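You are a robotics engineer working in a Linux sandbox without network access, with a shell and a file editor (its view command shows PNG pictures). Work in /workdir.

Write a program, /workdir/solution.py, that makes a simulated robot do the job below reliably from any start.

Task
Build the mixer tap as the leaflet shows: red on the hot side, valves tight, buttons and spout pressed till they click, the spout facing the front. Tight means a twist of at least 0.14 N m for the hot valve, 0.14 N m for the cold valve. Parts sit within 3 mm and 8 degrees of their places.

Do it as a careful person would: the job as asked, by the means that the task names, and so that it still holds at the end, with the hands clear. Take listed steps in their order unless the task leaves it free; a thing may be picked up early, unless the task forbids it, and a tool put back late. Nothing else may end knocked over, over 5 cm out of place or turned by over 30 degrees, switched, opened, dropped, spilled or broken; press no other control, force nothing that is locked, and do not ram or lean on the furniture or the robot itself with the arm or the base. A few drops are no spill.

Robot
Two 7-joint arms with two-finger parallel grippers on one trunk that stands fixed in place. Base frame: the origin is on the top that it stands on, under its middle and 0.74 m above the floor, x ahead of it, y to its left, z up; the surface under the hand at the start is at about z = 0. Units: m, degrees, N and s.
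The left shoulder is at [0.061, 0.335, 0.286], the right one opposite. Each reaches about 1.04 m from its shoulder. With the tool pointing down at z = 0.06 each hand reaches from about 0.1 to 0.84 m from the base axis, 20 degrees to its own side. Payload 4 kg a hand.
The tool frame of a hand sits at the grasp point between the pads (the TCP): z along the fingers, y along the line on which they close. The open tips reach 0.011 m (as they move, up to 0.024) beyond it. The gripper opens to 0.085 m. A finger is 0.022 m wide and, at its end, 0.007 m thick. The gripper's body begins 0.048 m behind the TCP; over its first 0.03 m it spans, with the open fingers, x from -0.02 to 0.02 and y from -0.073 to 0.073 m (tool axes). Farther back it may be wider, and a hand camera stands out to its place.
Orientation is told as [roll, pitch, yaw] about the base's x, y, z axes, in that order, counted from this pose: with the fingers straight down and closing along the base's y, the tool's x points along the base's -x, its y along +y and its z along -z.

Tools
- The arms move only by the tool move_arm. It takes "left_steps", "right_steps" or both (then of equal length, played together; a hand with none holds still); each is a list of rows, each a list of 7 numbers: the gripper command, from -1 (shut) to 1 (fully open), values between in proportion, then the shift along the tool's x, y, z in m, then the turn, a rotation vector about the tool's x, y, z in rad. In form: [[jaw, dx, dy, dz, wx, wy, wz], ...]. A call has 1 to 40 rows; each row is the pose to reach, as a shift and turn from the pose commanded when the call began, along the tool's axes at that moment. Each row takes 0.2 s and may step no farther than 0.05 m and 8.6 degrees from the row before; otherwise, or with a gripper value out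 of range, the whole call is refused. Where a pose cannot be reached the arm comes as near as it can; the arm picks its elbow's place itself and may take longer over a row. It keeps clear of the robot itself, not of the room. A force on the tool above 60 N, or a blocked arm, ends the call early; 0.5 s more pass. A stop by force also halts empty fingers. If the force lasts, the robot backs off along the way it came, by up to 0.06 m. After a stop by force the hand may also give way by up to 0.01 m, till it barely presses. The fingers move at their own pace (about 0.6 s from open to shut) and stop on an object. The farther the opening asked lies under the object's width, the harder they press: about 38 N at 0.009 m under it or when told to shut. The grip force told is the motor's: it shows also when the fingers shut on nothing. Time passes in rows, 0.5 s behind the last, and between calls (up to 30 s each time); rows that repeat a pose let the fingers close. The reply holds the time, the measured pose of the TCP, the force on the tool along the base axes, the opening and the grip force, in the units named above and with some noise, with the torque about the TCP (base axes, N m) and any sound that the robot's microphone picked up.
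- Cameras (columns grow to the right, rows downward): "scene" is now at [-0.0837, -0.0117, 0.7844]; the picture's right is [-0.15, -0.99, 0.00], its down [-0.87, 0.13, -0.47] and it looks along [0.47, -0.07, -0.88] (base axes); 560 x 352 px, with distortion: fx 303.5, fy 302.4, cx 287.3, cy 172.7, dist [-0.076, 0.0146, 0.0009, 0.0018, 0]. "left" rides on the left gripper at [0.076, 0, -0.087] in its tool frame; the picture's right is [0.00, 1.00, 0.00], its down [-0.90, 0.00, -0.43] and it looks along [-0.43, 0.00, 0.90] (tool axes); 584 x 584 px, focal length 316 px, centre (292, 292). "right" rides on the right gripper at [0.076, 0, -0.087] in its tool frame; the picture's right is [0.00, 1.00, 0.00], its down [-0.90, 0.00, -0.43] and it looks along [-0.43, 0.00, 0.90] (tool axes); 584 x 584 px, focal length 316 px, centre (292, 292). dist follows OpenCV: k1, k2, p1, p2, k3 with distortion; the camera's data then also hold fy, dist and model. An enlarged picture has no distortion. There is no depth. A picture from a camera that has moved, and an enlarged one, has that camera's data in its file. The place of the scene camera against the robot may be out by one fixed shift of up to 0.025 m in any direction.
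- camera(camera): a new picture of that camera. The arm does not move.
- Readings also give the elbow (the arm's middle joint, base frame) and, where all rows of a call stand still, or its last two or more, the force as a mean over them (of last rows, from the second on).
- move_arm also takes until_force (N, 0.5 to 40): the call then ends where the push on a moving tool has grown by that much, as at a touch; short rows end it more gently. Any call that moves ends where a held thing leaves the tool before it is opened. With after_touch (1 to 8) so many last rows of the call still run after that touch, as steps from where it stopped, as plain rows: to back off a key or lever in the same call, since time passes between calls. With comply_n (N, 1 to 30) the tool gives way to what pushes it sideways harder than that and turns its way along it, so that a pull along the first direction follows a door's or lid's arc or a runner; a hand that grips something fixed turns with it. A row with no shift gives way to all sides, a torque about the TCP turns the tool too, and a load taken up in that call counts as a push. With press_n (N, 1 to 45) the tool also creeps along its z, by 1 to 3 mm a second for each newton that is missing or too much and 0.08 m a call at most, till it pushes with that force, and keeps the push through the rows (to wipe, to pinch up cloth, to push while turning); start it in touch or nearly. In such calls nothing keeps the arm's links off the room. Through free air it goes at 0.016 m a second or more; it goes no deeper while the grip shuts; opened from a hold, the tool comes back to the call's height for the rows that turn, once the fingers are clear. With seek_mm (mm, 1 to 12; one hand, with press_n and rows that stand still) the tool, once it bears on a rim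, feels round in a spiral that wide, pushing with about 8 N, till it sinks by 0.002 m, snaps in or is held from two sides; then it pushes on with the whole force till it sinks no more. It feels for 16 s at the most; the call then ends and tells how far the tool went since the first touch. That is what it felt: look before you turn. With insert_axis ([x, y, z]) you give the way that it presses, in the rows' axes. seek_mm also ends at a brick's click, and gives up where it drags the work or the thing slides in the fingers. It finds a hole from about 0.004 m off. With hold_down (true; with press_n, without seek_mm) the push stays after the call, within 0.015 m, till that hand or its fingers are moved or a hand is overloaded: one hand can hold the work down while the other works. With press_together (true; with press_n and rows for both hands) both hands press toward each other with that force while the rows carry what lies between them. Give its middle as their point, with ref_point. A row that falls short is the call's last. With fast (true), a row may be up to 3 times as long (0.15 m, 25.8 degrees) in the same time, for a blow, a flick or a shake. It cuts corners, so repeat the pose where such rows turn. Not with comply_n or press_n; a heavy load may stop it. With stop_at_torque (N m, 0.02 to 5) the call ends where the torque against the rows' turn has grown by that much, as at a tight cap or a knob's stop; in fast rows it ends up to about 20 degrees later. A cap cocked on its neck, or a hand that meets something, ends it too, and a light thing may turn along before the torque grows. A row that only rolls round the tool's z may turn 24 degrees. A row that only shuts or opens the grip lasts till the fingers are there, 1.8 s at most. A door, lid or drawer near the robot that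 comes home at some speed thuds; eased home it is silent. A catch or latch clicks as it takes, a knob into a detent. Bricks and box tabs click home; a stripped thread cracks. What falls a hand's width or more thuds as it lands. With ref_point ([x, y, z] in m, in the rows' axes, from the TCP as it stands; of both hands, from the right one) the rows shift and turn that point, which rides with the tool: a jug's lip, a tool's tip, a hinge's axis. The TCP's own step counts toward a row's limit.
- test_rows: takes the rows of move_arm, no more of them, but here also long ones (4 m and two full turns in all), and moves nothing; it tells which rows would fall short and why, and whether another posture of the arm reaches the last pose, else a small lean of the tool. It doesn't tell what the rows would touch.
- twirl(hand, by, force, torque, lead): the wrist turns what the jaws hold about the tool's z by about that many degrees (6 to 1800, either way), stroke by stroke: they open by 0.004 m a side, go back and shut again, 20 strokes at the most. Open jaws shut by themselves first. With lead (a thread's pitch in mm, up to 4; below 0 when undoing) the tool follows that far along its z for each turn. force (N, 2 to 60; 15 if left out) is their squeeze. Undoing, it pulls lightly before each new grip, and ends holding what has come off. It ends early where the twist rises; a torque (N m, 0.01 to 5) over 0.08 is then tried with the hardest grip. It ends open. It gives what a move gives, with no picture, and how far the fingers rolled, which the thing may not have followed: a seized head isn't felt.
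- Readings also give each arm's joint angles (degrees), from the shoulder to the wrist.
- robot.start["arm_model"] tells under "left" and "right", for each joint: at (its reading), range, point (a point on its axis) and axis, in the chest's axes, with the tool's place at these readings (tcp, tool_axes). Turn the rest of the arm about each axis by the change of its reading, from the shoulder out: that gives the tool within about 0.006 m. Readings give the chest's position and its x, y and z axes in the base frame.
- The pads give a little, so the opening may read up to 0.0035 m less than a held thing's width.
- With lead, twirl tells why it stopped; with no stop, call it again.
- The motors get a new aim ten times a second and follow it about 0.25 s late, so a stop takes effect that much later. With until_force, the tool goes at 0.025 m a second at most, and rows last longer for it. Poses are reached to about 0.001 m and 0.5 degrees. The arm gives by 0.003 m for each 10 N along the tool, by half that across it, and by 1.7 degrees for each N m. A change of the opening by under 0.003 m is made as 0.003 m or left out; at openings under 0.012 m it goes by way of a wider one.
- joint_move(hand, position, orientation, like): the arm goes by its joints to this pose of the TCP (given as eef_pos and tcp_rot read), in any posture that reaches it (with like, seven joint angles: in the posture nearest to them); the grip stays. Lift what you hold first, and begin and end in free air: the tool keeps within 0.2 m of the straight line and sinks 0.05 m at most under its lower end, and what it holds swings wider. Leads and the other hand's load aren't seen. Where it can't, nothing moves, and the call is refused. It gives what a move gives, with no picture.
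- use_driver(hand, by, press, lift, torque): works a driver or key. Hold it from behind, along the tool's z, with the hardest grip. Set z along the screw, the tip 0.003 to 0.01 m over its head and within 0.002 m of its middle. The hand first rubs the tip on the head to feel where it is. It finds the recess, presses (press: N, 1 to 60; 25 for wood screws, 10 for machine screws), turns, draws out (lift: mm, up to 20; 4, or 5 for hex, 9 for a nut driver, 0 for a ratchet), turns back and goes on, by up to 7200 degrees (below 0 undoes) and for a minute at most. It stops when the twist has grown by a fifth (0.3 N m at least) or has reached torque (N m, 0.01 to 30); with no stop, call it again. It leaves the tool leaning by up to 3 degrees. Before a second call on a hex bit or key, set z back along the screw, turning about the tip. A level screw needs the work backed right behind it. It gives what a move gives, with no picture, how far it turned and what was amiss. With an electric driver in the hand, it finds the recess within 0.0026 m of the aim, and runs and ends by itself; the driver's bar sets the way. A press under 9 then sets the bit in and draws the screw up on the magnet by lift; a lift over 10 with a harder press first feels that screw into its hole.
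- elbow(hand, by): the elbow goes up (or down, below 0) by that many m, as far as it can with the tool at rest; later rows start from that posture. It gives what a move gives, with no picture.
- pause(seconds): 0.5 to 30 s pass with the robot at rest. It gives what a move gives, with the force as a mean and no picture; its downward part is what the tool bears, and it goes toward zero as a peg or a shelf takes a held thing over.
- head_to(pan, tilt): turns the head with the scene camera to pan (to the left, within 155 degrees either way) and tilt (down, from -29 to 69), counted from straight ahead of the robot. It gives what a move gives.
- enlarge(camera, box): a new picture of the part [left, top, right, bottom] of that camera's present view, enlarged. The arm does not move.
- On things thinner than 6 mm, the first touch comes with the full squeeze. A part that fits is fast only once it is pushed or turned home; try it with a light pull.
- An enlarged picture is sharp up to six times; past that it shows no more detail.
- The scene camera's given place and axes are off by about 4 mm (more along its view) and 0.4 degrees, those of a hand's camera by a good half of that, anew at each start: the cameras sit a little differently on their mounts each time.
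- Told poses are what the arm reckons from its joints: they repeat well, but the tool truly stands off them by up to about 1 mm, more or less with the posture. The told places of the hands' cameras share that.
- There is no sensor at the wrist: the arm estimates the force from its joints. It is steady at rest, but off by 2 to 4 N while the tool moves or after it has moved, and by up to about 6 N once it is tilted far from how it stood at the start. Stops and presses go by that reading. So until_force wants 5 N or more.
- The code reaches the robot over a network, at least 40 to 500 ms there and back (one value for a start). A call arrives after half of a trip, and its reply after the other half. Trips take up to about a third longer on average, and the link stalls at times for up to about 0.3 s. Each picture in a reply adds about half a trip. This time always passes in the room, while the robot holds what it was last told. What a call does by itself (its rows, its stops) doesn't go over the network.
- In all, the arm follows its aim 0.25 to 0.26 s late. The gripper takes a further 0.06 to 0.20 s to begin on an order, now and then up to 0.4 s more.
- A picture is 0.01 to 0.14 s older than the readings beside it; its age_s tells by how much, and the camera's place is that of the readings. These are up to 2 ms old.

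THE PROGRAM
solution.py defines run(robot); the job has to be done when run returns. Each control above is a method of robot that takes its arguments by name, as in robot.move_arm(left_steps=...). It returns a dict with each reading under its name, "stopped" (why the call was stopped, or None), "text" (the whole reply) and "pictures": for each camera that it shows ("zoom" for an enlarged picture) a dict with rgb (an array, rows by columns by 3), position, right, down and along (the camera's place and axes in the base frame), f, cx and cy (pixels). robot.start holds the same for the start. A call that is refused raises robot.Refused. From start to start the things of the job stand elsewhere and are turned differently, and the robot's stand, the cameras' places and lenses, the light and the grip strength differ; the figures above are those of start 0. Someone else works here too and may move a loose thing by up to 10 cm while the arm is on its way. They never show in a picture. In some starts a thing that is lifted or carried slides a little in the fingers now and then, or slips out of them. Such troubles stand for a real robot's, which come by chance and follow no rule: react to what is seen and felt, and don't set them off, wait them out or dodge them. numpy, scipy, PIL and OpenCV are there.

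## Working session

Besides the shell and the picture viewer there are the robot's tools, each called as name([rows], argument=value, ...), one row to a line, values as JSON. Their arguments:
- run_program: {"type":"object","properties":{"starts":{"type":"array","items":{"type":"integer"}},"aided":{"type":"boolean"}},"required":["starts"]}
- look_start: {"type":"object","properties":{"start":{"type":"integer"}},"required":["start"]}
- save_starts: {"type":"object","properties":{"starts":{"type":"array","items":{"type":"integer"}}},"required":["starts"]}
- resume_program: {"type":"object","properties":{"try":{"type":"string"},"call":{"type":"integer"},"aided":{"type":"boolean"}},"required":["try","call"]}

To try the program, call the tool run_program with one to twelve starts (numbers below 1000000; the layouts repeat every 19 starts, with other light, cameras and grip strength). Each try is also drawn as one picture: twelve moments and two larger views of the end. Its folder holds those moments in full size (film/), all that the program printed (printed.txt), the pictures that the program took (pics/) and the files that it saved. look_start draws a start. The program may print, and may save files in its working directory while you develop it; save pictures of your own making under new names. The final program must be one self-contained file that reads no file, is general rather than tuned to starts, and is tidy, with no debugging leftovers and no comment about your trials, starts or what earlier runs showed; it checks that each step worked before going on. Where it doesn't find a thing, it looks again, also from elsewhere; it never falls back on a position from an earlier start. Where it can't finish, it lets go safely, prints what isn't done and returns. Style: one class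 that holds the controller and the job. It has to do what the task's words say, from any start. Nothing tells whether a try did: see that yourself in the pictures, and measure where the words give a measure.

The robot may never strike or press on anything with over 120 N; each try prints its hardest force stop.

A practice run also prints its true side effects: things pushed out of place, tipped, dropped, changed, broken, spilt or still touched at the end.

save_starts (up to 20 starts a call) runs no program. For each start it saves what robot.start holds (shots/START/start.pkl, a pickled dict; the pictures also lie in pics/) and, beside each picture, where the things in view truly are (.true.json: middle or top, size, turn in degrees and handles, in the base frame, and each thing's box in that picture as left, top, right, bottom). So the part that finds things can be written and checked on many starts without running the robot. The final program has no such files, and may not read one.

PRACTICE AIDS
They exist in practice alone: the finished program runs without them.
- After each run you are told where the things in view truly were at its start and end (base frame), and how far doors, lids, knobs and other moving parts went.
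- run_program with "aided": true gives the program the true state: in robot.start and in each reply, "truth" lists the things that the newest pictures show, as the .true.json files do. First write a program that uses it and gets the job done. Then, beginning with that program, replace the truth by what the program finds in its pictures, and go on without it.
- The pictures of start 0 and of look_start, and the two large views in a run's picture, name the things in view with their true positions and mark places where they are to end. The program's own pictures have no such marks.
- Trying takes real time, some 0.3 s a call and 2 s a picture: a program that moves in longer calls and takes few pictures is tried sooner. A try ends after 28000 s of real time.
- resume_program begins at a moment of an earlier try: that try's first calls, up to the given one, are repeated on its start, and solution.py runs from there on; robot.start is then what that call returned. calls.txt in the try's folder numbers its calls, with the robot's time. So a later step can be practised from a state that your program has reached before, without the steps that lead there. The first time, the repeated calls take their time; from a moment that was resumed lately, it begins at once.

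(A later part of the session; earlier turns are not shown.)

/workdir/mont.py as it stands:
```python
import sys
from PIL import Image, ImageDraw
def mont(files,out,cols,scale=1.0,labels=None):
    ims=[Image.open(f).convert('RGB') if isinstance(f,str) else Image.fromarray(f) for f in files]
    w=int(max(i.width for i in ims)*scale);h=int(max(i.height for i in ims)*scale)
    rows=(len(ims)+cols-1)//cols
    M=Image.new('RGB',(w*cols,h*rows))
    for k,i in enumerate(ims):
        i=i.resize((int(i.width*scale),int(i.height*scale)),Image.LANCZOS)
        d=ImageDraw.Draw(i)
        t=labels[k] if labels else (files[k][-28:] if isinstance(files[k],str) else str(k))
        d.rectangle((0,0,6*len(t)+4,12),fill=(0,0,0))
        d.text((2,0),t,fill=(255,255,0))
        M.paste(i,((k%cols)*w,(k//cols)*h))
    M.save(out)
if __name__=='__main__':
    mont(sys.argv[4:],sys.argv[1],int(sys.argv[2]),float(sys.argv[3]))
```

```bash
cd /workdir && cat src/p3.py
```

```text
# ------------------------------------------------------------------------ the tap and its bench
# The bench frame lies on the table under the middle of the tap body, with the front toward -x.
# A part's frame lies in the middle of its foot, with z up along its axis.

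HERE = np.eye(4)
SEAT_SPAN = 0.076
BOARD_MIDDLE, BOARD_SIZE = 0.06, (0.26, 0.68)
SIDE_WALL, BACK_WALL, FRONT_EDGE = 0.595, 0.43, -0.365
SURE_WIDTH = 0.49  # room to either side of the robot that is taken to be free till the bench is found
LEAFLET_SLOPE, LEAFLET_WIDTH, LEAFLET_TOP = np.radians(58), 0.42, 0.27
# Blocks that stand on the table, as middle x and y, half sizes and top: board, body, its plate, the spout's
# cradle, and the rests of washers and valves.
BLOCKS = np.array([(60, 0, 130, 340, 12), (0, 0, 45, 125, 38), (0, 0, 28, 104, 48),
                   (93.5, 99.5, 15, 5.5, 20), (93.5, 24.5, 15, 5.5, 20), (137, -25.5, 5.5, 15, 20),
                   (-25, 185, 10.5, 10.5, 21), (-25, -185, 10.5, 10.5, 21),
                   (50, 185, 8, 8, 14.5), (50, -185, 8, 8, 14.5)]) / 1000


def upright(x, y, *steps):
    """Cylinders on one upright axis, each given as radius, foot and top in mm."""
    return [(x, y, foot, x, y, top, radius) for radius, foot, top in steps]


BOSS_POSTS = np.array(upright(0, 0, (16, 0, 78)) + [
    post for y in (-76, 76) for post in upright(0, y, (18.3, 0, 66), (11, 0, 68.8))]) / 1000
RESTS = np.array([(x, y, 0) for x in (-25, 50) for y in (-185, 185)]) / 1000
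POSTS = np.r_[BOSS_POSTS, np.array([
    post for side in (-1, 1) for post in upright(-25, 185 * side, (15, 0, 21), (11, 0, 25))
    + upright(50, 185 * side, (12.5, 0, 28.5)) + upright(60, 275 * side, (4, 0, 24))]) / 1000]

SEAT = [(8.5, 46, 0), (19, 46, 0), (19, 64.5), (17.5, 66), (11, 66, 0.7), (11, 68.3, 0.7), (10.5, 68.8, 0.7),
        (9, 68.8), (8.5, 68.3)]
SOCKET = [(8.5, 46, 0), (16, 46, 0), (16, 76.8), (14.8, 78), (9.7, 78), (8.5, 76.8)]
WASHER = [(12, 0.1, 0.3), (16.5, 0.1, 0.3), (17, 0.6), (17, 3.4), (16.5, 3.9, 0.5), (12, 3.9, 0.5), (11.5, 3.4),
          (11.5, 0.6)]
STEM = [(0, 34.7), (4, 34.7, 0.5), (4, 61.5, 0.5), (3, 63.2, 0.5), (0, 63.2)]
VALVE = [(0, 0), (6, 0, 0.5), (7, 1, 0.5), (7, 14.5, 0), (14.5, 14.5, 0), (14.9, 15.7), (14, 18, 0, 0), (14, 31.8, 1.5),
         (13.2, 34.7)] + STEM[1:]
COVER = [(20, 0), (24.6, 0, 0.5), (24.6, 3.7), (22.7, 5.5), (22.8, 35.2, 0), (22, 38.4, 0), (19.6, 41.9), (18.4, 42.6),
         (12.8, 47), (5.5, 47), (5.5, 44.3, 0.5), (20, 36, 0)]
HUB = [(5.7, 0), (9.8, 0), (11, 1.2), (11, 16.8), (9.8, 18), (5.7, 18), (4.5, 16.8), (4.5, 1.2)]
SPOKE = [(0, 10), (4.2, 10, 0), (3.7, 19, 0), (5, 22, 0), (5.8, 24.5, 0), (4.6, 26.5, 0), (3.1, 28.2, 0.5), (0, 28.2)]
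BUTTON = [(4.2, 0), (9.9, 0, 0.5), (10.5, 0.5), (10.5, 5.8), (9.7, 6.1, 0.7, 0), (9.7, 8, 0, 0), (10.5, 8.6),
          (10.5, 8.9), (8.2, 12), (0, 12), (0, 6), (4.2, 6, 0)]
RING = [(17, 0), (24, 0), (24, 7.7), (19.6, 14), (16.8, 14)]
RISER = [(0, 0), (6.6, 0), (7.6, 1), (7.6, 5), (7.6, 7), (7.6, 12), (7.6, 13.8), (7.6, 22, 0.5), (12.2, 22, 0.5),
         (13.2, 23), (13.2, 28.6), (12.2, 29.6), (9.4, 29.6, 0.5), (9.4, 134, 0), (0, 134)]
STANDING_RISER = [(0, 29.6), (9.4, 29.6, 0), (9.4, 134, 0), (0, 134)]
OUTLET = [(0, 0), (10.5, 0), (11.5, 1), (11.5, 19), (0, 19)]
BEND = [(0, -7.7), (9.4, -7.7, 0), (9.4, 7.7, 0), (0, 7.7)]

BOSSES = [(SOCKET, HERE), (SEAT, shift(y=SEAT_SPAN)), (SEAT, shift(y=-SEAT_SPAN))]
SPOKES = [(SPOKE, shift(z=0.0115) @ turn('z', a) @ turn('y', 90)) for a in (0, 90, 180, 270)]
ARC = [(BEND, shift(-0.0438, 0, 0.134) @ turn('y', -a) @ shift(0.0433)) for a in range(9, 180, 18)]
SPOUT = [(RISER, HERE), (OUTLET, shift(-0.0876, 0, 0.11))] + ARC

STANDING_SPOUT = make_shape([(STANDING_RISER, HERE)] + SPOUT[1:], discount=0.25)
CAPPED_HANDLE = make_shape([(HUB, HERE), (BUTTON, shift(z=0.019))] + SPOKES)
BODY = make_shape(BOSSES)
BENCH = make_shape(BOSSES, [[(x + dx * a, y + dy * b, top) for a, b in ((-1, -1), (1, -1), (1, 1), (-1, 1))]
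                            for x, y, dx, dy, top in 1000 * BLOCKS[:2]], gap=0.003)
DOTS = {side: np.array([(-35.6 + x, 91.5 * side + y, 38) for x, y in product((-2, 0, 2), repeat=2)]) / 1000
        for side in (-1, 1)}

LEANS = (0, 10, 20, 32, 45, 55, 65, 80, 90, 115, 125, 135, 160, 180)


def grips(width, height, depths, leans=LEANS, spins=(0,), shifts=(0,), about=HERE, cost=0):
    """Ways to hold a part, each with the tool's pose in the part's frame.

    The jaws close across the part's axis (or that of the pose about), at the given height and spin. The
    fingers lean from that axis, reach past it by one of the depths, and may be shifted sideways (all in mm).
    """
    return [Record(width=width / 1000,
                   cost=cost + 1.5 * min(abs(lean), 90) + 25 * depths.index(depth) + 3 * abs(aside),
                   tool=(about @ turn('z', spin) @ shift(z=height / 1000) @ turn('y', lean) @ DOWN
                         @ shift(aside / 1000, 0, depth / 1000 - tip_reach(width / 1000))))
            for spin, lean, depth, aside in product(spins, sorted({*leans, *(-a for a in leans)}), depths, shifts)
            if lean or not aside]


def make_kind(name, pieces, solids, holds, onto, home, entry, tilts, lays, spins=(0,), tint=None, discount=1,
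              **traits):
    """A kind of part.

    onto lists the profiles that show at its place, each with its height. home and entry are the
    heights of its foot when it is put there, and where it first meets the tap. It may be found resting
    at the tilts and spins given, and be laid down at the tilts in lays. tint lists radius and height of
    rings just over its red or blue.
    """
    shape = make_shape(pieces, discount=discount)
    size = norm(shape.hull - shape.middle, axis=1).max()
    cell = float(np.clip(size / 30, 0.0006, 0.002))
    bearings = 0.9 * size / min(cell, 0.001)
    rests = [turn('z', heading) @ turn('y', tilt) @ turn('z', spin) for tilt, spin in product(tilts, spins)
             for heading in np.linspace(0, 360, int(bearings * np.sin(np.radians(tilt)) + 1), False)]
    rings = tint and np.concatenate([radius * CIRCLE + [0, 0, z] for radius, z in tint]) / 1000
    traits = {'period': 15,           # a spin by this much makes no difference to it
              'aligned': False,       # whether it has to end square with the body
              'headings': range(0, 360, traits.get('period', 15)),  # at which it may be put on
              'racked': False,        # whether it comes on a rest
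              'fastening': None,
              'travel': 0,            # how far its fastening draws it in
              'overshoot': 0.004,     # how far under its home the hand aims in putting it on
              'slack': 0.002,         # by how much its height on its place may seem to differ
              'play': 0.002,          # how far off the middle it still finds its way on
              'stand_off': 0.05,      # how far behind a grasp the open hand is clear of it
              'seated_grips': holds,  # for turning and fastening it on its place
              'rough_grips': [],      # good enough only for laying it down elsewhere
              'colours': ('red', 'blue') if tint else (None, None), **traits}
    return Record(name=name, shape=shape, size=size, cell=cell, solids=np.array(solids) / 1000, grips=holds,
                  place=make_shape([(profile, shift(z=z / 1000)) for profile, z in onto]), home=home / 1000,
                  entry=entry / 1000, rests=np.array(rests), lays=lays, spins=spins, tint=rings, **traits)


ASIDE = (0, -6, 6)
KINDS = [
    make_kind('washer', [(WASHER, HERE)], upright(0, 0, (17, 0, 4)),
              grips(34, 2, (2.2, 1.5, 0.8), LEANS[:4], shifts=ASIDE), [(SEAT, 0)], 66, 68.8,
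              (0, 20, 40, 65, 90), (0, 45), tint=[(14.5, 4.7), (14.5, -0.7), (17.5, 2)], colours=('red', 'red'),
              racked=True, slack=0.0015, play=0.001, rough_grips=grips(34, 2, (6,), (45, 65, 90, 115))),
    make_kind('valve', [(VALVE, HERE)], upright(0, 0, (8, 0, 15), (15.5, 14.5, 35), (4, 35, 63)),
              grips(27.5, 26, (6, 3), LEANS[:9]), [(SEAT, 0), (WASHER, 66)], 61, 70,
              (0, 72, 90, 108), (90,), tint=[(7, 35.5), (11.5, 35.5), (14.3, 33.5)], period=60, fastening='thread',
              racked=True, travel=0.0045, overshoot=0.0085, seated_grips=grips(27.5, 26, (6, 3), (0,)),
              rough_grips=grips(27.5, 26, (6, 3), (108, 125)) + grips(14, 4, (4,), (72, 90, 108), cost=20)
              + grips(8, 52, (3,), (72, 90, 108), cost=40)
              + grips(63, 0, (3,), (0, 20), (90,), about=shift(z=0.0316) @ turn('y', 90), cost=160)),
    make_kind('cover', [(COVER, HERE)], upright(0, 0, (23.5, 0, 41), (17, 41, 47)),
              grips(47, 28, (10, 5)), [(SEAT, 0), (VALVE, 56.5)], 48, 78,
              (0, 15, 30, 45, 90, 180), (0, 90)),
    make_kind('handle', [(HUB, HERE)] + SPOKES,
              upright(0, 0, (11, 0, 18)) + [(-28.5, 0, 11.5, 28.5, 0, 11.5, 5.5), (0, -28.5, 11.5, 0, 28.5, 11.5, 5.5)],
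              grips(36, 11.5, (8.5, 5), (0, 10), [45]) + grips(38, 11.5, (8.5, 7), (20,), [45])
              + grips(41.5, 11.5, (9.5,), (32,), [45], cost=30) + grips(57, 11.5, (7, 4), shifts=ASIDE, cost=30),
              [(COVER, 48), (STEM, 56.5)], 95, 119.5,
              (0, 15, 30, 45, 150, 180), (0, 35, 50, 65, 75), range(0, 90, 15), period=90, aligned=True,
              rough_grips=grips(36, 11.5, (5,), (180,), [45]) + grips(57, 11.5, (3,), (115, 125), shifts=(-8, 8))
              + [grip for roll in (0, -15, 15, -30, 30, 180)
                 for grip in grips(11.6, 0, (5, 3), (0, 20), (0, 180), cost=abs(roll),
                                   about=shift(0.027, 0, 0.0115) @ turn('x', roll))]),
    make_kind('button', [(BUTTON, HERE)], upright(0, 0, (10.5, 0, 12)),
              grips(21, 6, (4.2, 2.5), shifts=ASIDE), [(HUB, 95), (STEM, 56.5)], 114, 119.5,
              (0, 25, 90, 180), (0, 35, 50, 90), tint=[(5, 12.7), (9.3, 11.6), (10.7, 9.7)], fastening='snap',
              slack=0.0025, play=0.0015),
    make_kind('ring', [(RING, HERE)], upright(0, 0, (24, 0, 14)),
              grips(48, 6, (4, 2.5), shifts=ASIDE), [(SOCKET, 0)], 48, 78,
              (0, 15, 30, 45, 90, 135, 160, 180), (0, 35, 50, 65, 90), play=0.0015),
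    make_kind('spout', SPOUT,
              upright(0, 0, (8, 0, 22), (13.5, 22, 30), (10, 30, 134)) + upright(-88, 0, (11.5, 110, 134))
              + [(*1000 * moved(pose, np.array([[0, 0, -0.008], [0, 0, 0.008]])).ravel(), 10) for _, pose in ARC],
              grips(19.5, 100, (13, 10, 7, 4), (40, 50, 65, 80, 90), (-90, 90)), [(SOCKET, 0), (RING, 48)], 58, 78,
              (70, 90, 110), (90,), (-90, 90, -62, 62, -118, 118), discount=0.5, period=360, aligned=True,
              headings=range(-75, 76, 15), fastening='snap', travel=0.0015, overshoot=-0.001, slack=0.004,
              stand_off=0.08, seated_grips=grips(19.5, 140, (12,), (0,), (0, 180)),
              rough_grips=[grip for _, bend in (ARC[2], ARC[4], ARC[7])
                           for grip in grips(21, 0, (7, 4), (50, 65, 90), (-90, 90), about=bend)])]


def leaflet_in(view, bench):
    """The frame in the middle of the leaflet's foot, in that of the bench: where paper begins and wood ends."""
    across = np.arange(-0.25, 0.251, 0.005)
    frames = np.array([shift(x, y) @ turn('z', yaw) for x, y, yaw in
                       product(np.arange(0.2, 0.26, 0.003), np.arange(-0.15, 0.151, 0.006), range(-5, 6))])
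    strips = np.array([[(x, y, z) for y in across] for x, z in ((-0.005, 0), (0.004, 0.006), (0.025, 0.035))])
    points = moved(bench @ frames, strips.reshape(-1, 3))
    before, on, above = np.split(~is_wood(sample(view.rgb, project(view, points))), 3, 1)
    within = abs(across) < LEAFLET_WIDTH / 2
    return frames[np.argmax(1.0 * (on & ~before) @ within + above @ (2.0 * within - 1))]


def sides_of(kind):
    return (0,) if kind.name in ('ring', 'spout') else (1, -1)


def make_steps(hot_side):
    """The leaflet's steps in order. The sides of a pair take turns at coming first, which saves a change of hands."""
    steps, below = [], {}
    for number, kind in enumerate(KINDS):
        for side in sides_of(kind)[::(-1) ** number]:
            axis = shift(y=side * SEAT_SPAN)
            steps.append(Record(kind=kind, title={hot_side: 'hot ', -hot_side: 'cold ', 0: ''}[side] + kind.name,
                                tint=kind.colours[side != hot_side], axis=axis, below=below.get(side),
                                place=axis @ shift(z=kind.home),
                                goals=axis @ shift(z=kind.home) @ turn('z', kind.headings),
                                captive=STANDING_SPOUT if kind.name == 'spout' else None,
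                                part=None, fast=False, done=False, tries=0, turnovers=0))
            below[side] = steps[-1]
    return steps


def make_part(kind, pose, tint=None, evidence=0):
    """A loose part. Once on its place it has a step; views holds each hand's latest pictures of it."""
    return Record(kind=kind, pose=pose, tint=tint, evidence=evidence, step=None, views={}, failures=0)


def middle_of(kind, pose):
    return moved(pose, kind.shape.middle)[..., 0, :]


def alike(kind, pose, other):
    """Whether two poses of a part have about the same middle and the same axis."""
    return norm(middle_of(kind, pose) - middle_of(kind, other)) < 0.004 and pose[:3, 2] @ other[:3, 2] > 0.98


def solids_of(part):
    return moved_cylinders(part.pose, part.kind.solids)


def followed(kind, before, after):
    """The least motion that takes a part from one pose to another, given its symmetry."""
    period = kind.period if kind.aligned else 1e-3
    spin = heading_of(inv(before) @ after)
    return after @ turn('z', wrapped(spin, period) - spin) @ inv(before)


def slid_poses(kind, pose, pads):
    """Poses into which a held part may have slid, or swung about the line on which the pads close."""
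    step = min(np.degrees(0.005 / kind.size), 9)
    swings = pads @ turn('y', np.arange(-36, 36.1, step)) @ inv(pads) @ pose
    spins = turn('z', np.arange(-60, 61, 12) if kind.period == 360 else [0])
    drops = [shift(*drop * way) for drop, way in product(np.arange(-0.004, 0.03, 2 * kind.cell + 0.003),
                                                         (pads[:3, 2], DOWN[:3, 2]))]
    return (np.array(drops)[:, None, None] @ swings[:, None] @ spins).reshape(-1, 4, 4)


def touches_pads(kind, in_hand, opening):
    """Whether a part lies against both pads, for each of these poses in the tool's frame."""
    pad = np.array([(x, 1, tip_reach(opening) - back) for x, back in product((-0.009, 0, 0.009), np.arange(9) * 0.004)])
    gaps = [cylinder_gaps(moved(inv(in_hand), pad * [1, side * opening / 2, 1]), kind.solids) for side in (1, -1)]
    return np.min(gaps, -1).max(0) < 0.002 + kind.cell


def tint_of(kind, pose, view):
    if kind.tint is None:
        return None
    eye = moved(inv(pose), view.camera[:3, 3])[0]
    hue = hue_at(view, moved(pose, kind.tint[~self_hidden(kind.shape, kind.tint, eye)]))
    return hue if hue in kind.colours else None


def favour(poses):
    """A head start for the poses in which parts rest most often: upright, or else lying or upside down."""
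    tilt = tilt_of(poses)
    return 0.05 * (tilt < 8) + 0.04 * (abs(wrapped(tilt, 90)) < 8)


def varied_best(poses, scores, count):
    """The best few of some scored poses that are not alike."""
    chosen = []
    for i in np.argsort(-scores)[:12 * count]:
        if len(chosen) < count and all(poses[i, :3, 2] @ poses[j, :3, 2] < 0.97
                                       or norm(poses[i, :3, 3] - poses[j, :3, 3]) > 0.004 for j in chosen):
            chosen.append(i)
    return poses[chosen], scores[chosen]


def best_fit(kind, views, guesses, rise, tip, widths=FINE, floor=None):
    """The pose of a resting part, fitted from the best of some guesses, and its support in the last view.

    rise and tip tell how far off its height and its tilt (rad) may be. A part that nearly stands
    upright or on its head is taken to do so, and one that is near the floor to rest on it.
    """
    def fitted(guess, height, tilt):
        new, supports = fit(kind.shape, views, guess, [0.006, 0.006, height, tilt, tilt, 0.2], widths)
        return Record(pose=new, seen=supports[-1], merit=np.mean(supports))

    def standing(found):
        colourless = kind.tint is not None and tilt_of(found.pose) < 50 and not tint_of(kind, found.pose, views[-1])
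        return found.merit + favour(found.pose) - 0.1 * colourless

    best = max((fitted(guess, rise, tip) for guess in guesses), key=standing)
    pose, middle = best.pose, middle_of(kind, best.pose)
    if abs(wrapped(tilt_of(pose), 180)) < 10:
        righting = as_pose(np.r_[middle, np.cross(pose[:3, 2], [0, 0, np.sign(pose[2, 2])])])
        pose, tip = righting @ shift(*-middle) @ pose, 1e-6
    hull = moved(pose, kind.shape.hull)
    foot = hull[:, 2].min()
    sink = floor(hull[hull[:, 2] < foot + 0.002]).max() - foot if floor else np.inf
    if abs(sink) < 0.006:
        ray = middle - views[-1].camera[:3, 3]
        pose, rise = shift(*sink * ray / ray[2]) @ pose, 0.0003 + 0.006 * tip
    settled = fitted(pose, rise, tip)
    best = settled if settled.merit > best.merit - 0.05 else best
    return best.pose, best.seen


def captive_fit(shape, kind, view, place, heading):
    """The pose and the support of a part that can only turn and rock on its place, probably at this heading."""
    poses = place @ turn('z', [heading, *range(0, kind.period, 5)])
    near = cropped(view, moved(place, shape.middle * [0, 0, 1])[0], 1.3 * kind.size, kind.cell)
    scores = slide_over(shape, near, poses, 0.004, False)[1]
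    fits = [fit(shape, [view], guess, [0.0005, 0.0005, 0.0005, 0.02, 0.02, 0.1], (4, *FINE), np.array([0, 0, 0.012]))
            for guess in poses[[0, scores.argmax()]]]
    pose, (seen,) = max(fits, key=lambda result: result[1])
    return pose, seen
```

```bash
cd /workdir && sed -n 1,330p src/p5.py
```

```text
    # ---- finding the parts

    def on_table(self, points):
        """Which of these points lie over the open table: within its edge and the walls, not behind the leaflet."""
        x, y, _ = moved(inv(self.bench @ self.leaflet), points).T
        on_leaflet = (x > -0.005) & (abs(y) < LEAFLET_WIDTH / 2 + 0.03)
        x, y, _ = moved(inv(self.bench), points).T
        return (abs(y) < SIDE_WALL) & (x > FRONT_EDGE) & (x < BACK_WALL) & ~on_leaflet

    def sightings(self, kind, view, point, reach, lifts, part=None):
        """The likeliest poses (standing, lying, on its head) of a part near a point of a view, with their scores.

        It is tried at these lifts over the floor or, if it is known to lie higher, over the point.
        """
        seated, aloft = part and part.step, bool(part and part.pose[2, 3] > 0.04)
        rests = kind.rests[tilt_of(kind.rests) < 50] if seated else kind.rests
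        if kind.name == 'spout' and view.opening is None:
            rests = rests[abs(rests[:, 2, 1]) > 0.99]  # the head is too far away to tell whether it lies propped up
        poses = shift(*point - self.bench[:3, 3]) @ self.bench @ rests @ shift(*-kind.shape.middle)
        hulls, ray = moved(poses, kind.shape.hull), view.camera[:3, 3] - point
        rises = np.add.outer(lifts, (self.floor(hulls) - hulls[..., 2]).max(1) * (not aloft))
        poses = np.tile(poses, (len(lifts), 1, 1))
        poses[:, :3, 3] += np.outer(rises, ray / max(ray[2], 0.3 * norm(ray)))
        near = cropped(view, point, kind.size + reach, kind.cell)
        if part and not seated and not kind.racked:
            blank_out(near, moved_cylinders(self.bench, POSTS))
        poses, scores = slide_over(kind.shape, near, poses, reach, not aloft)
        scores *= (1 + favour(poses)) * self.on_table(middle_of(kind, poses))
        stance = np.digitize(tilt_of(poses), (50, 130))
        picks = [varied_best(poses[stance == i], scores[stance == i], count) for i, count in enumerate((3, 2, 1))]
        return tuple(map(np.concatenate, zip(*picks)))

    def mere_fitting(self, kind, pose, view):
        """Whether a find is only an empty rest or seat. Their rims look much like parts, but lack their colour."""
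        on_rest = norm((moved(self.bench, RESTS) - middle_of(kind, pose))[:, :2], axis=1).min() < 0.008
        buried = np.mean(cylinder_gaps(moved(inv(self.bench) @ pose, kind.shape.hull), POSTS) < -0.002) > 0.5
        colour_shows = kind.name != 'valve' or view.opening is not None
        return (kind.name == 'washer' or on_rest or buried) and colour_shows and not tint_of(kind, pose, view)

    def missing(self, kind):
        return len(sides_of(kind)) - sum(part.kind is kind for part in self.parts)

    def leads_for(self, kind, view):
        """Parts of one kind that a view may show, each with the evidence for it."""
        spots, crowd = busy_spots(view, min(kind.size, 0.06))
        limbs = np.concatenate([TRUNK[1:], *(arm_cylinders(hand, self.joints(hand))[:2] for hand in HANDS)])
        hidden = cylinder_gaps(np.linspace(view.camera[:3, 3], spots, 60), limbs).min(0) < -0.005
        crowd *= self.on_table(spots) & ~hidden & (cylinder_gaps(spots, TRUNK) > 0)
        leads = [(*self.sightings(kind, view, spots[i], kind.size, (0.002,)), crowd[i])
                 for i in np.argsort(-crowd)[:int(0.4 / kind.size) + 2] if crowd[i]]
        for guesses, _, clutter in sorted(leads, key=lambda lead: -lead[1].max() - 0.2 * lead[2])[:7]:
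            near = cropped(view, middle_of(kind, guesses[0]), kind.size + 0.01, kind.cell / 2)
            pose, seen = best_fit(kind, [near], guesses, 0.0005, 0.05, (1.6, 1.1, 0.8), self.floor)
            tried = any(lead.kind is kind and norm(middle_of(kind, lead.pose) - middle_of(kind, pose)) < 0.012
                        for lead in self.false_leads)
            if not tried and not self.mere_fitting(kind, pose, near):
                evidence = (seen + 0.15 * clutter - 0.26) * np.sqrt(kind.size)
                yield make_part(kind, pose, tint_of(kind, pose, near), evidence)

    def search(self, view, *bars):
        """Adds the parts that a view shows to the known ones, in one round for each bar on the evidence."""
        blank_out(view, self.things()[len(POSTS):])
        for bar in bars:
            if not any(kind.racked and self.missing(kind) for kind in KINDS):
                blank_out(view, self.things()[:len(POSTS)])
            leads = [lead for kind in KINDS if self.missing(kind) for lead in self.leads_for(kind, view)]
            for part in sorted(leads, key=lambda lead: -lead.evidence):
                unclaimed = sample(view.rgb, project(view, moved(part.pose, part.kind.shape.hull)))[:, 3].mean()
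                if part.evidence > bar and unclaimed > 0.5 and self.missing(part.kind):
                    self.parts.append(part)
                    blank_out(view, solids_of(part))

    def survey(self):
        """Finds all loose parts anew, with the scene camera."""
        self.park(*HANDS)
        corners = [(x, y, 0.02) for x in (-0.3, BACK_WALL) for y in (-SIDE_WALL, SIDE_WALL)]
        view = self.scene_view(moved(self.bench, np.array(corners)))
        self.parts = [part for part in self.parts if part.step]
        blank_out(view, moved_cylinders(self.bench, BOSS_POSTS))
        self.search(view, CLEAR, 0)
        self.lost_track = False

    def part_for(self, step):
        """The loose part that a step needs. Where the scene camera misses it or misleads, the hands look for it."""
        def candidates():
            return [part for part in self.parts
                    if part.kind is step.kind and not part.step and part.tint in (step.tint, None)]

        if self.lost_track or not candidates():
            self.survey()
            if step.tries % 3 == 0:
                self.parts = [part for part in self.parts
                              if part.kind is not step.kind or part.step or part.evidence > CLEAR]
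        for x, y in product((0.05, -0.15, 0.22), (0.12, -0.12, 0.4, -0.4)):
            if not candidates():
                point = moved(self.bench, np.array([x, y, 0.02]))[0]
                self.work_with(self.hand_near(point))
                with suppress(RuntimeError):
                    self.aim_at(point, 0.12)
                    self.search(self.close_up(point, 0.17), CLEAR)
        if not candidates():
            self.false_leads.clear()
            self.parts.append(make_part(step.kind, HERE))
            self.presume_seated(self.parts[-1], step)
            raise RuntimeError('it is nowhere to be seen')
        place = (self.bench @ step.place)[:3, 3]
        return min(candidates(), key=lambda part: norm(part.pose[:3, 3] - place) + (part.tint != step.tint))

    def pose_in(self, part, view, reach):
        """The pose of a part in a close view, within reach of where it was thought to be, and its support."""
        kind, step, middle = part.kind, part.step, middle_of(part.kind, part.pose)
        if step and step.captive:
            place = self.bench @ shift(z=-kind.travel * step.fast) @ step.place
            return captive_fit(step.captive, kind, view, place, heading_of(inv(place) @ part.pose))
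        guesses, _ = self.sightings(kind, view, middle, reach, (0, 0.005, 0.01), part)
        if step:
            seated = self.bench @ step.place @ turn('z', np.arange(0, kind.period, 5))
            near = cropped(view, middle, kind.size + reach, kind.cell)
            guesses = [*guesses, seated[slide_over(kind.shape, near, seated, 0.003, False)[1].argmax()]]
        else:
            guesses = [*guesses, part.pose @ shift(*kind.shape.middle) @ turn('x', 180) @ shift(*-kind.shape.middle)]
        return best_fit(kind, [view], [part.pose, *guesses], 0.004, 0.2, floor=None if step else self.floor)

    def locate(self, part):
        """Corrects the pose of a part with the hand camera, from where it is or else from elsewhere."""
        kind, step, tried, glimpses = part.kind, part.step, [], []
        captive = step and step.captive
        reach = 0.012 if part.views or step else 0.03
        middle, radius = middle_of(kind, part.pose), kind.size + reach
        for look in range(3):
            if look:
                self.aim_at(middle, radius, tried)
            if self.box_round(middle, radius) is None:
                continue
            view = cropped(self.close_up(middle, radius), middle, radius, kind.cell / 3)
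            tried.append(view)
            pose, seen = self.pose_in(part, view, reach)
            expected = captive or (tint_of(kind, pose, view) if look else part.views)
            repeated = tilt_of(pose) > 10 and any(alike(kind, pose, glimpse) for glimpse in glimpses)
            if seen < CONVINCING * (0.7 if expected else 0.8 if repeated else 1) or self.mere_fitting(kind, pose, view):
                glimpses.append(pose)
                continue
            views = [*part.views.get(self.hand, [])[-2:], view]
            if len(views) > 1 and not captive:
                common, common_seen = best_fit(kind, views, [part.pose, pose], 0.004, 0.2,
                                               floor=None if step else self.floor)
                pose, views = (common, views) if common_seen > 0.75 * seen else (pose, [view])
            part.pose, part.tint, part.views[self.hand] = pose, tint_of(kind, pose, view) or part.tint, views
            return
        self.forget(part)
        raise RuntimeError('it is not where it was expected')

    def unseat(self, part):
        """Takes a part to be loose again, unless it has clicked in or is held by one that has."""
        step = part.step
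        if step and not (step.fast and (step.captive or part.kind.fastening == 'snap')):
            step.part = part.step = None

    def forget(self, part):
        self.unseat(part)
        if not part.step:
            self.parts = [other for other in self.parts if other is not part]
            self.false_leads.append(part)
            self.lost_track = True

    def check_hold(self):
        """Looks at how the part lies in the fingers. Tells how far that is from what was thought.

        The spout is too large for the hand's picture, so the scene camera looks at it as well.
        """
        held, tool = self.held, self.tool()
        kind, before = held.part.kind, tool @ held.in_hand
        middle, radius = middle_of(kind, before), kind.size + 0.015
        views = [self.close_up(middle, radius)]
        if kind.name == 'spout':
            views.append(self.scene_view(middle + radius * CIRCLE))
        slid = slid_poses(kind, before, tool @ shift(z=tip_reach(self.opening()) - 0.005))
        coarse = cropped(views[-1], middle, radius, kind.cell)
        slid, scores = slide_over(kind.shape, coarse, slid, 0.006, False)
        slid, _ = varied_best(slid, scores * touches_pads(kind, inv(tool) @ slid, self.opening()), 4)
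        views = [cropped(view, middle, radius, kind.cell / 3) for view in views]
        fits = [fit(kind.shape, views, tool @ held.as_taken, [0.0007, 0.0007, 0.002, 0.05, 0.05, 0.05])]
        fits += [fit(kind.shape, views, guess, [0.002, 0.002, 0.003, 0.07, 0.07, 0.1]) for guess in slid]
        pose, supports = max(fits, key=lambda result: np.mean(result[1]) + 0.07 * (result is fits[0]))
        held.in_sight = max(supports) > 0.8 * CONVINCING
        if held.in_sight:
            held.in_hand = inv(tool) @ pose
            held.part.tint = tint_of(kind, pose, views[0]) or held.part.tint
            if pose is not fits[0][0]:
                held.as_taken = held.in_hand
        return norm(moved(before, kind.shape.hull) - moved(tool @ held.in_hand, kind.shape.hull), axis=1).max()

    def check_place(self, step):
        """Looks at the place for a step. Tells by what shift the tap is off, and takes that into account."""
        place = self.bench @ step.axis
        middle = moved(place, step.kind.place.middle)[0]
        if self.box_round(middle, 0.04) is None:
            return HERE
        view = cropped(self.close_up(middle, 0.04), middle, 0.04, 0.00025)
        if step.below and self.mere_fitting(step.below.kind, step.below.part.pose, view):
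            self.put_back()
            step.below.done = False
            raise RuntimeError('the washer does not show on its seat')
        pose, (seen,) = fit(step.kind.place, [view], place, [0.002, 0.002, 0.0002, 1e-6, 1e-6, 1e-6])
        offset = shift(*(pose - place)[:2, 3]) if seen >= CONVINCING else HERE
        self.bench = self.bench_for[self.hand] = offset @ self.bench
        return offset

    # ---- taking and setting down

    def ways_to_put(self, hand, part, goals, in_hand, width, gap, least=0.0001):
        """The goals (in the bench frame) at which a hand can set a part down and leave it.

        Gives these goals and the tool's pose as it hovers over each, with joint angles and strain.
        """
        goals = self.bench @ goals
        ends = goals @ inv(in_hand)
        hovers = ends.copy()
        hovers[:, :2, 3] -= 0.035 * ends[:, :2, 0]
        hovers[:, 2, 3] += HOVER - moved(goals, part.kind.shape.hull)[..., 2].min(1)
        stations = [(hovers, width), (ends @ shift(z=-part.kind.stand_off), width + gap), (ends, width + gap),
                    (ends, width)]
        index, joints, strain = self.workable(hand, stations, part, least)
        return goals[index], hovers[index], joints, strain

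    def plan_grasp(self, part, pose, goals, holds, hurried=False):
        """The handiest grasp of a part at this pose with which it can be set down at one of the goals, or None."""
        if not len(goals):
            return None
        spun = pose @ turn('z', np.arange(0, 360, part.kind.period))
        near, best = self.hand_near(pose[:3, 3]), None
        options = [(grip.cost + 60 * (hand != near) + 40 * GAPS.index(gap), grip, hand, gap)
                   for grip, hand, gap in product(holds, HANDS, GAPS)]
        for cost, grip, hand, gap in sorted(options, key=lambda option: option[0]):
            if best and (hurried or cost + 20 > best.cost):
                break
            grasps, opening = spun @ grip.tool, grip.width + gap
            stations = [(grasps @ shift(z=-part.kind.stand_off), opening), (shift(z=0.05) @ grasps, grip.width),
                        (grasps @ shift(z=-0.015), opening), (grasps, opening), (grasps, grip.width)]
            index, joints, strain = self.workable(hand, stations, part)
            if not len(index):
                continue
            _, _, ends, end_strain = self.ways_to_put(hand, part, goals, inv(grip.tool), grip.width, GAPS[-1])
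            if not len(ends):
                continue
            strain = strain + (0.3 * abs(joints[:, None] - ends).max(2) + end_strain).min(1)
            cost += (strain + 0.4 * abs(joints - self.joints(hand)).max(1)).min()
            if not best or cost < best.cost:
                best = Record(cost=cost, hand=hand, grip=grip, opening=opening, goals=goals,
                              grasps=grasps[index], joints=joints, strain=strain)
        return best

    def plan_for(self, part, goals, holds):
        """A grasp that leads to one of the goals, to a resting place from which one does, or at least to more room."""
        plan = self.plan_grasp(part, part.pose, goals, holds)
        if plan or part.step or not part.views:
            return plan
        any_holds = holds + part.kind.rough_grips
        for tilt in part.kind.lays:
            places = self.resting_places(part, tilt)
            if self.plan_grasp(part, part.pose, places, any_holds, True):
                sequels = [self.plan_grasp(part, self.bench @ place, goals, holds, True) for place in places]
                costs = np.array([sequel.cost if sequel else np.inf for sequel in sequels])
                for bar in costs.min() + np.array([30, 70, np.inf]):
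                    plan = self.plan_grasp(part, part.pose, places[costs < bar], any_holds)
                    if plan:
                        return plan
        return self.plan_grasp(part, part.pose, self.resting_places(part, tilt_of(part.pose)), any_holds)

    def take(self, part, goals, holds, tint=None):
        """Grasps a part so as to suit some goals, or else some resting places.

        One that does not stand upright, or that seems to allow no grasp, is first seen from two sides.
        """
        kind, baffled = part.kind, 0
        for _ in range(8):
            before = part.pose
            plan = self.plan_for(part, goals, holds) if part.views or tilt_of(before) < 10 else None
            baffled += bool(part.views and not plan)
            if baffled > 1:
                if not part.step:
                    self.nudge(part)
                break
            self.work_with(plan.hand if plan else self.hand_near(before[:3, 3]))
            ready = plan and (tilt_of(before) < 10 or self.hand in part.views)
            if ready:
                self.set_jaws(plan.opening)
                grasp = plan.grasps[self.travel(plan.grasps @ shift(z=-kind.stand_off), plan.joints, 2 * plan.strain)]
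            else:
                self.aim_at(middle_of(kind, before), kind.size + 0.015, part.views.get(self.hand, ()))
            self.locate(part)
            if tint and part.tint not in (tint, None):
                raise RuntimeError('that is the one of the other colour')
            if ready:
                grasp = followed(kind, before, part.pose) @ grasp
                distance, angle = apart(self.tool() @ shift(z=kind.stand_off), grasp)
                if distance < 0.0025 and angle < 4:
                    return self.grasp(part, grasp, plan)
        part.views = {}
        raise RuntimeError('there is no way to grasp it')

    def nudge(self, part):
        """Pushes or drags a part that cannot be grasped toward more room, with the tips of the shut fingers."""
        hull, foot = moved(part.pose, part.kind.shape.hull), middle_of(part.kind, part.pose)
        foot[2] = max(hull[:, 2].min(), *self.floor(foot)) + 0.004
        strokes = []
        for heading, way in zip(range(0, 360, 20), CIRCLE):
            track = hull + np.outer([0, 0.01, 0.02, NUDGE], way)[:, None] + [0, 0, 0.002]
            gaps = self.clearance(self.hand, track, 0, part)
            room = self.clearance(self.hand, foot + NUDGE * way + [[0, 0, 0.05]], 0, part)
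            if gaps.min() > min(gaps[0], 0) - 0.001:
                strokes += [(shift(*foot + lead * way) @ turn('z', heading + yaw) @ turn(axis, lean) @ DOWN
                             @ shift(z=-tip_reach(0)), shift(*(NUDGE - min(lead, 0) / 2) * way),
                             abs(lean) + 60 * (lead >= 0) + 3000 * max(lead, 0) - 8000 * room)
                            for lead, yaw, (axis, lean) in product(
                                (((hull - foot) @ way).min() - 0.016, 0, 0.008), range(0, 360, 90),
                                (('x', 0), ('x', -25), ('x', 25), ('y', -25), ('y', 25)))]
        if not strokes:
            return
        starts, ways, costs = map(np.array, zip(*strokes))
        rise = shift(z=hull[:, 2].max() - foot[2] + 0.03)
        index, joints, strain = self.workable(self.hand, [(rise @ starts, 0), (starts, 0), (ways @ starts, 0)], part)
        self.lost_track = True
        self.set_jaws(0)
        best = index[self.travel(rise @ starts[index], joints, strain + costs[index])]
        self.feel(starts[best])
        self.feel(ways[best] @ self.tool(), 2 * TOUCH)
        self.slide(rise @ self.tool())
```

```bash
cd /workdir && sed -n 330,654p src/p5.py
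```

```text
    def grasp(self, part, pose, plan):
        part.views, self.stand_off = {}, part.kind.stand_off
        if self.creep_up(pose, -pose[:3, 2], (0.016, 0.006, 0)):
            if apart(self.tool(), pose)[0] > 0.003:
                self.lost_track = True
                raise RuntimeError('the fingers met something')
            self.slide(shift(z=0.0008) @ self.tool())
        if not self.close_on(plan.grip.width):
            self.set_jaws(plan.grip.width + GAPS[0])
            raise RuntimeError('the fingers did not close on it')
        self.clicked &= bool(part.step)
        in_hand = inv(self.tool()) @ pose @ inv(plan.grip.tool)
        self.held = Record(part=part, goals=plan.goals, in_hand=in_hand, as_taken=in_hand, in_sight=False,
                           gap=GAPS[-1], taken_at=self.tool(), setbacks=0)

    def lift(self):
        start, part = self.tool(), self.held.part
        rise = self.headroom(part, start @ self.held.in_hand)
        if self.feel(shift(z=0.015) @ start, 12):
            self.let_go()
            self.forget(part)
            raise RuntimeError('it does not come up freely')
        self.slide(shift(z=rise) @ start, 0.02, rest=2)
        self.check_hold()

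    def carry(self):
        """Brings the held part over one of its goals, and gives that goal in the base frame."""
        held = self.held
        for _ in range(3):
            for held.gap in GAPS:
                ends, hovers, joints, strain = self.ways_to_put(self.hand, held.part, held.goals, held.in_hand,
                                                                self.opening(), held.gap, -0.004)
                if len(ends):
                    break
            else:
                raise RuntimeError('it cannot be set down as it is held')
            best = self.travel(hovers, joints, strain)
            if self.check_hold() < 0.003:
                break
        return ends[best]

    def move_over(self, goal):
        """Brings the held part straight over a goal, at its present height."""
        self.slide(shift(z=self.gap_over(goal)) @ goal @ inv(self.held.in_hand), 0.02, rest=1)

    def lower(self, goal, *heights):
        """Lowers the held part by stages to these heights over a goal. Tells whether it touched."""
        return self.creep_up(goal @ inv(self.held.in_hand), (0, 0, 1), heights)

    def gap_over(self, goal):
        return (self.tool() @ self.held.in_hand - goal)[2, 3]

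    def let_go(self):
        held, self.held = self.held, None
        held.part.pose = self.tool() @ held.in_hand
        self.set_jaws(min(self.opening() + held.gap, FULLY_OPEN))
        self.back_off()

    def back_off(self):
        distance, self.stand_off = self.stand_off, 0
        self.slide(self.tool() @ shift(z=-distance), 0.015, rest=1)

    def set_down(self):
        goal = self.carry()
        self.move_over(goal)
        self.lower(goal, 0.015, -0.004)
        self.let_go()

    def put_back(self):
        """Lets the held part go where it was taken."""
        self.reach(shift(z=0.1) @ self.held.taken_at[None])
        self.creep_up(self.held.taken_at, (0, 0, 1), (0.015, 0.001))
        self.let_go()

    def resting_places(self, part, tilt):
        """Goals for laying a part down at this tilt, on a new and free spot in each quarter that has one."""
        kind = part.kind
        grid = np.mgrid[0.01:0.32:0.02, -0.48:0.49:0.02, 0.03:0.04].reshape(3, -1).T
        spots = moved(self.bench, grid)
        level = np.ptp(self.floor(spots[:, None] + (kind.size + 0.01) * CIRCLE), axis=1) == 0
        fresh = norm(spots - middle_of(kind, part.pose), axis=1) > 0.08 * (abs(tilt_of(part.pose) - tilt) < 10)
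        room = np.minimum(self.clearance(self.hand, spots[:, None] + [0, 0, 0.12], 0, part),
                          cylinder_gaps(spots, self.things(part)))
        usable = level & fresh & (room > kind.size) & self.on_table(spots + [kind.size + 0.03, 0, 0])
        merit = 3 * usable + np.minimum(room, kind.size + 0.08) - 0.05 * abs(grid[:, 1])
        spots = grid[np.unique([np.argmax(merit + (side * grid[:, 1] > 0.1) + (end * (grid[:, 0] - 0.2) > 0))
                                for side, end in product((1, -1), repeat=2)])]
        lying = turn('y', tilt) @ turn('z', kind.spins[0] + np.array([0, 180])) @ shift(*-kind.shape.middle)
        goals = np.concatenate([shift(*spot) @ turn('z', heading) @ lying
                                for spot, heading in product(spots, range(0, 360, 45))])
        hulls = moved(self.bench @ goals, kind.shape.hull)
        goals[:, 2, 3] += (self.floor(hulls) - hulls[..., 2]).max(1)
        return goals

    # ---- putting a part home

    def downward(self):
        return (-self.tool()[2, :3]).tolist()

    def insert(self, step):
        """Lowers the held part onto its place. Where it stands on a rim, it is lifted and tried a little aside."""
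        kind, part = step.kind, self.held.part
        goal = self.carry()
        goal = self.check_place(step) @ goal
        if self.tint_by_elimination(part) != step.tint:
            self.put_back()
            raise RuntimeError('its colour does not show it to be the right one')
        entry, aside = kind.entry - kind.home, unit(self.tool()[:3, 1] * [1, 1, 0])
        ahead = np.cross(aside, [0, 0, 1])
        self.move_over(goal)
        for hop, way in enumerate((0 * ahead, ahead, -ahead, aside, -aside, 2 * ahead, -2 * ahead)):
            aim, leeway = shift(*1.3 * kind.play * way) @ goal, kind.slack + 0.0005 + 0.0002 * hop
            if hop and self.feel(shift(z=0.005 + max(entry - self.gap_over(goal), 0)) @ self.tool(), 15):
                break
            if not self.lower(aim, entry + 0.012):
                self.check_hold()
                if not self.held.in_sight:
                    raise RuntimeError('it is not to be seen well in the fingers')
                self.lower(aim, entry + 0.006, entry + 0.0015, -kind.overshoot)
            if self.gap_over(goal) > leeway:
                self.feel(shift(z=-min(kind.overshoot, 0.004) - self.gap_over(goal)) @ self.tool(), TOUCH + 2)
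            if self.clicked or self.gap_over(goal) < leeway:
                step.part, step.fast, part.step = part, not kind.fastening, step
                return
        raise RuntimeError('it does not go onto its place')

    def tint_by_elimination(self, part):
        others = [other.tint for other in self.parts if other.kind is part.kind and other is not part]
        return part.tint or {'red': 'blue', 'blue': 'red'}.get(others[0] if others else None)

    def press(self):
        """Presses the held part till it clicks, or else shows by a light pull that it is fast."""
        for force in (20, 28, 36):
            if not self.clicked:
                self.play(np.zeros((10, 6)), press_n=force, insert_axis=self.downward())
        if not self.clicked:
            self.slide(shift(z=0.0005) @ self.tool(), rest=2)
            if not self.feel(shift(z=0.006) @ self.tool()):
                self.unseat(self.held.part)
                raise RuntimeError('it does not click in')

    def tighten(self):
        """Screws the held valve down, till it has withstood two nips in a row."""
        held, self.held = self.held, None
        part, nips = held.part, 0
        part.pose, width = self.tool() @ held.in_hand, part.kind.grips[0].width
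        for _ in range(7):
            self.jaws[self.hand] = width + 0.012
            if nips or self.call('twirl', hand=self.hand, by=1500, force=15, torque=0.2, lead=THREAD_PITCH)['stopped']:
                nips = nips + 1 if self.nip(width, 0 if nips else 60) else 0
            if nips == 2:
                part.pose = shift(z=-part.kind.travel) @ part.pose
                self.back_off()
                return
        raise RuntimeError('it does not come tight')

    def nip(self, width, back):
        """Turns the open hand back, then the valve onward with the hardest grip. Tells whether it withstood that."""
        roll = np.radians(np.eye(6)[5])
        self.play(np.outer([0, -1 / 3, -2 / 3, -1, -1], back * roll))
        gripped = self.close_on(width)
        stopped = self.play(np.outer(np.arange(1.5, 61, 1.5), roll), stop_at_torque=TIGHT)
        self.set_jaws(width + 0.012)
        return gripped and 'torque' in (stopped or '')

    def askew(self, step):
        """By what angle a step's part was last seen to be turned from square."""
        return wrapped(heading_of(inv(self.bench) @ step.part.pose), step.kind.period) * step.kind.aligned

    def straighten(self, step):
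        """Swivels a part on its place till it stands square with the body."""
        for _ in range(5):
            self.inspect(step)
            if abs(self.askew(step)) < 4:
                return
            self.take(step.part, step.goals, step.kind.seated_grips)
            axis, angle = inv(self.tool()) @ self.bench @ step.axis, -self.askew(step)
            angles = np.linspace(0, angle, int(abs(angle) / 5) + 2)[1:]
            self.play([as_step(axis @ turn('z', a) @ inv(axis)) for a in [*angles, angle]], stop_at_torque=1)
            self.let_go()
        raise RuntimeError('it does not stay turned the right way')

    def sits(self, step):
        """Whether a step's part was last seen on its place."""
        kind, offset = step.kind, inv(self.bench @ step.place) @ step.part.pose
        aside = norm(middle_of(kind, turn('z', -heading_of(offset)) @ offset)[:2] - kind.shape.middle[:2])
        leeway = 1 if step.fast else 1.5
        return (aside < leeway * max(0.0025, 0.05 * kind.size) and tilt_of(offset) < leeway * 4.5
                and -kind.slack < offset[2, 3] + kind.travel < kind.slack + kind.travel * (not step.fast)
                and step.part.tint in (step.tint, None))

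    def inspect(self, step, afresh=False):
        """Sees that a part sits on its place, in doubt from more sides."""
        part = step.part
        if afresh:
            self.work_with(self.hand_near(part.pose[:3, 3]))
            part.views = {}
        for look in range(3):
            if look or afresh:
                self.aim_at(middle_of(step.kind, part.pose), step.kind.size + 0.012, part.views.get(self.hand, ()))
            self.locate(part)
            if self.sits(step):
                return
        self.unseat(part)
        raise RuntimeError('it does not sit on its place')

    def presume_seated(self, part, step):
        """Takes a part to have fallen onto its place, till a look shows otherwise."""
        step.part, step.fast, part.step, part.pose = part, not step.kind.fastening, step, self.bench @ step.place

    def fetch(self, step):
        """Takes up the part for a step. One that lies awkwardly is first laid down in a better way."""
        while not self.held or self.held.goals is not step.goals:
            if self.held:
                self.set_down()
                step.turnovers += 1
                if step.turnovers % 3 == 0:
                    raise RuntimeError('it does not come to lie so that it can be fitted')
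            part = self.part_for(step)
            try:
                self.take(part, step.goals, step.kind.grips, step.tint)
            except RuntimeError:
                part.failures += 1
                if part.failures > 1:
                    self.forget(part)
                raise
            self.lift()

    def holds_squarely(self):
        """Whether the hand is on the valve's axis, with the pads on its flats."""
        tool = inv(self.held.in_hand)
        return tilt_of(tool) > 177 and norm(tool[:2, 3]) < 0.0015 and tool[2, 3] < 0.05

    def fasten(self, step):
        threaded = step.kind.fastening == 'thread'
        if self.held and (step.kind.aligned or threaded and not self.holds_squarely()):
            self.let_go()
        if not self.held:
            self.straighten(step)
            self.take(step.part, step.goals, step.kind.seated_grips)
            if abs(self.askew(step)) > 5:
                raise RuntimeError('it does not stand square yet')
        self.tighten() if threaded else self.press()
        step.fast = True
        if step.kind.name == 'button':
            step.below.captive = CAPPED_HANDLE

    def install(self, step):
        """Does what is left to do of one step."""
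        slipped, self.slipped = self.slipped, None
        if slipped and slipped.kind is step.kind and norm((slipped.pose - self.bench @ step.place)[:2, 3]) < 0.02:
            self.presume_seated(slipped, step)
        if not step.part:
            self.fetch(step)
            self.insert(step)
        elif not self.held:
            self.inspect(step, afresh=True)
        if not step.fast:
            self.fasten(step)
        if self.held:
            self.let_go()
        self.straighten(step)

    # ---- the whole job

    def recover(self):
        """After a setback, brings the working hand clear. A part that keeps failing is put back."""
        if self.held and self.held.part.step:
            self.let_go()
        elif self.held:
            self.held.setbacks += 1
            if self.feel(shift(z=max(HOVER - (self.tool() @ self.held.in_hand)[2, 3], 0.001)) @ self.tool(), 15):
                self.let_go()
            elif self.held.setbacks > 1:
                self.put_back()
        elif self.stand_off:
            self.set_jaws(max(self.jaws[self.hand], min(self.opening() + GAPS[-1], FULLY_OPEN)))
            self.back_off()

    def attempt(self, title, action, *arguments):
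        """Tries an action once. Tells whether it succeeded."""
        try:
            action(*arguments)
            return True
        except (RuntimeError, self.robot.Refused) as setback:
            print(f'{title}: {setback}')
            with suppress(RuntimeError, self.robot.Refused):
                self.recover()
            return False

    def persist(self, title, action, *arguments):
        return any(self.attempt(title, action, *arguments) for _ in range(4))

    def work_through(self, steps):
        """Takes up the first step that is not done, till all are or one keeps failing. Tells whether all are."""
        while not all(step.done for step in steps):
            step = next(step for step in steps if not step.done)
            step.tries += 1
            if step.tries > TRIES:
                return False
            step.done = self.attempt(step.title, self.install, step)
        return True

    def clear_hands(self):
        if self.held:
            self.put_back()
        self.park(*HANDS)

    def build(self):
        if not self.persist('finding the bench', self.get_bearings):
            print('Not done: nothing is fitted, as the bench was not found.')
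            return
        steps = make_steps(self.hot_side)
        if self.work_through(steps):
            for step in steps:
                step.done = step.kind.name != 'handle'
            self.work_through(steps)
        self.persist('clearing the hands', self.clear_hands)
        undone = [step.title for step in steps if not step.done]
        print(f'Not done: {", ".join(undone)}.' if undone else 'The tap is built.')


def run(robot):
    TapBuilder(robot).build()
```

```bash
cd /workdir && P=runs/032_start3021/pics; python3 mont.py v/m3021.png 4 0.55 $P/063_zoom.png $P/072_zoom.png $P/074_zoom.png $P/075_zoom.png $P/083_zoom.png $P/086_zoom.png $P/090_zoom.png $P/109_zoom.png $P/137_zoom.png $P/142_zoom.png $P/147_zoom.png $P/150_zoom.png
```

```text
(no output)
```

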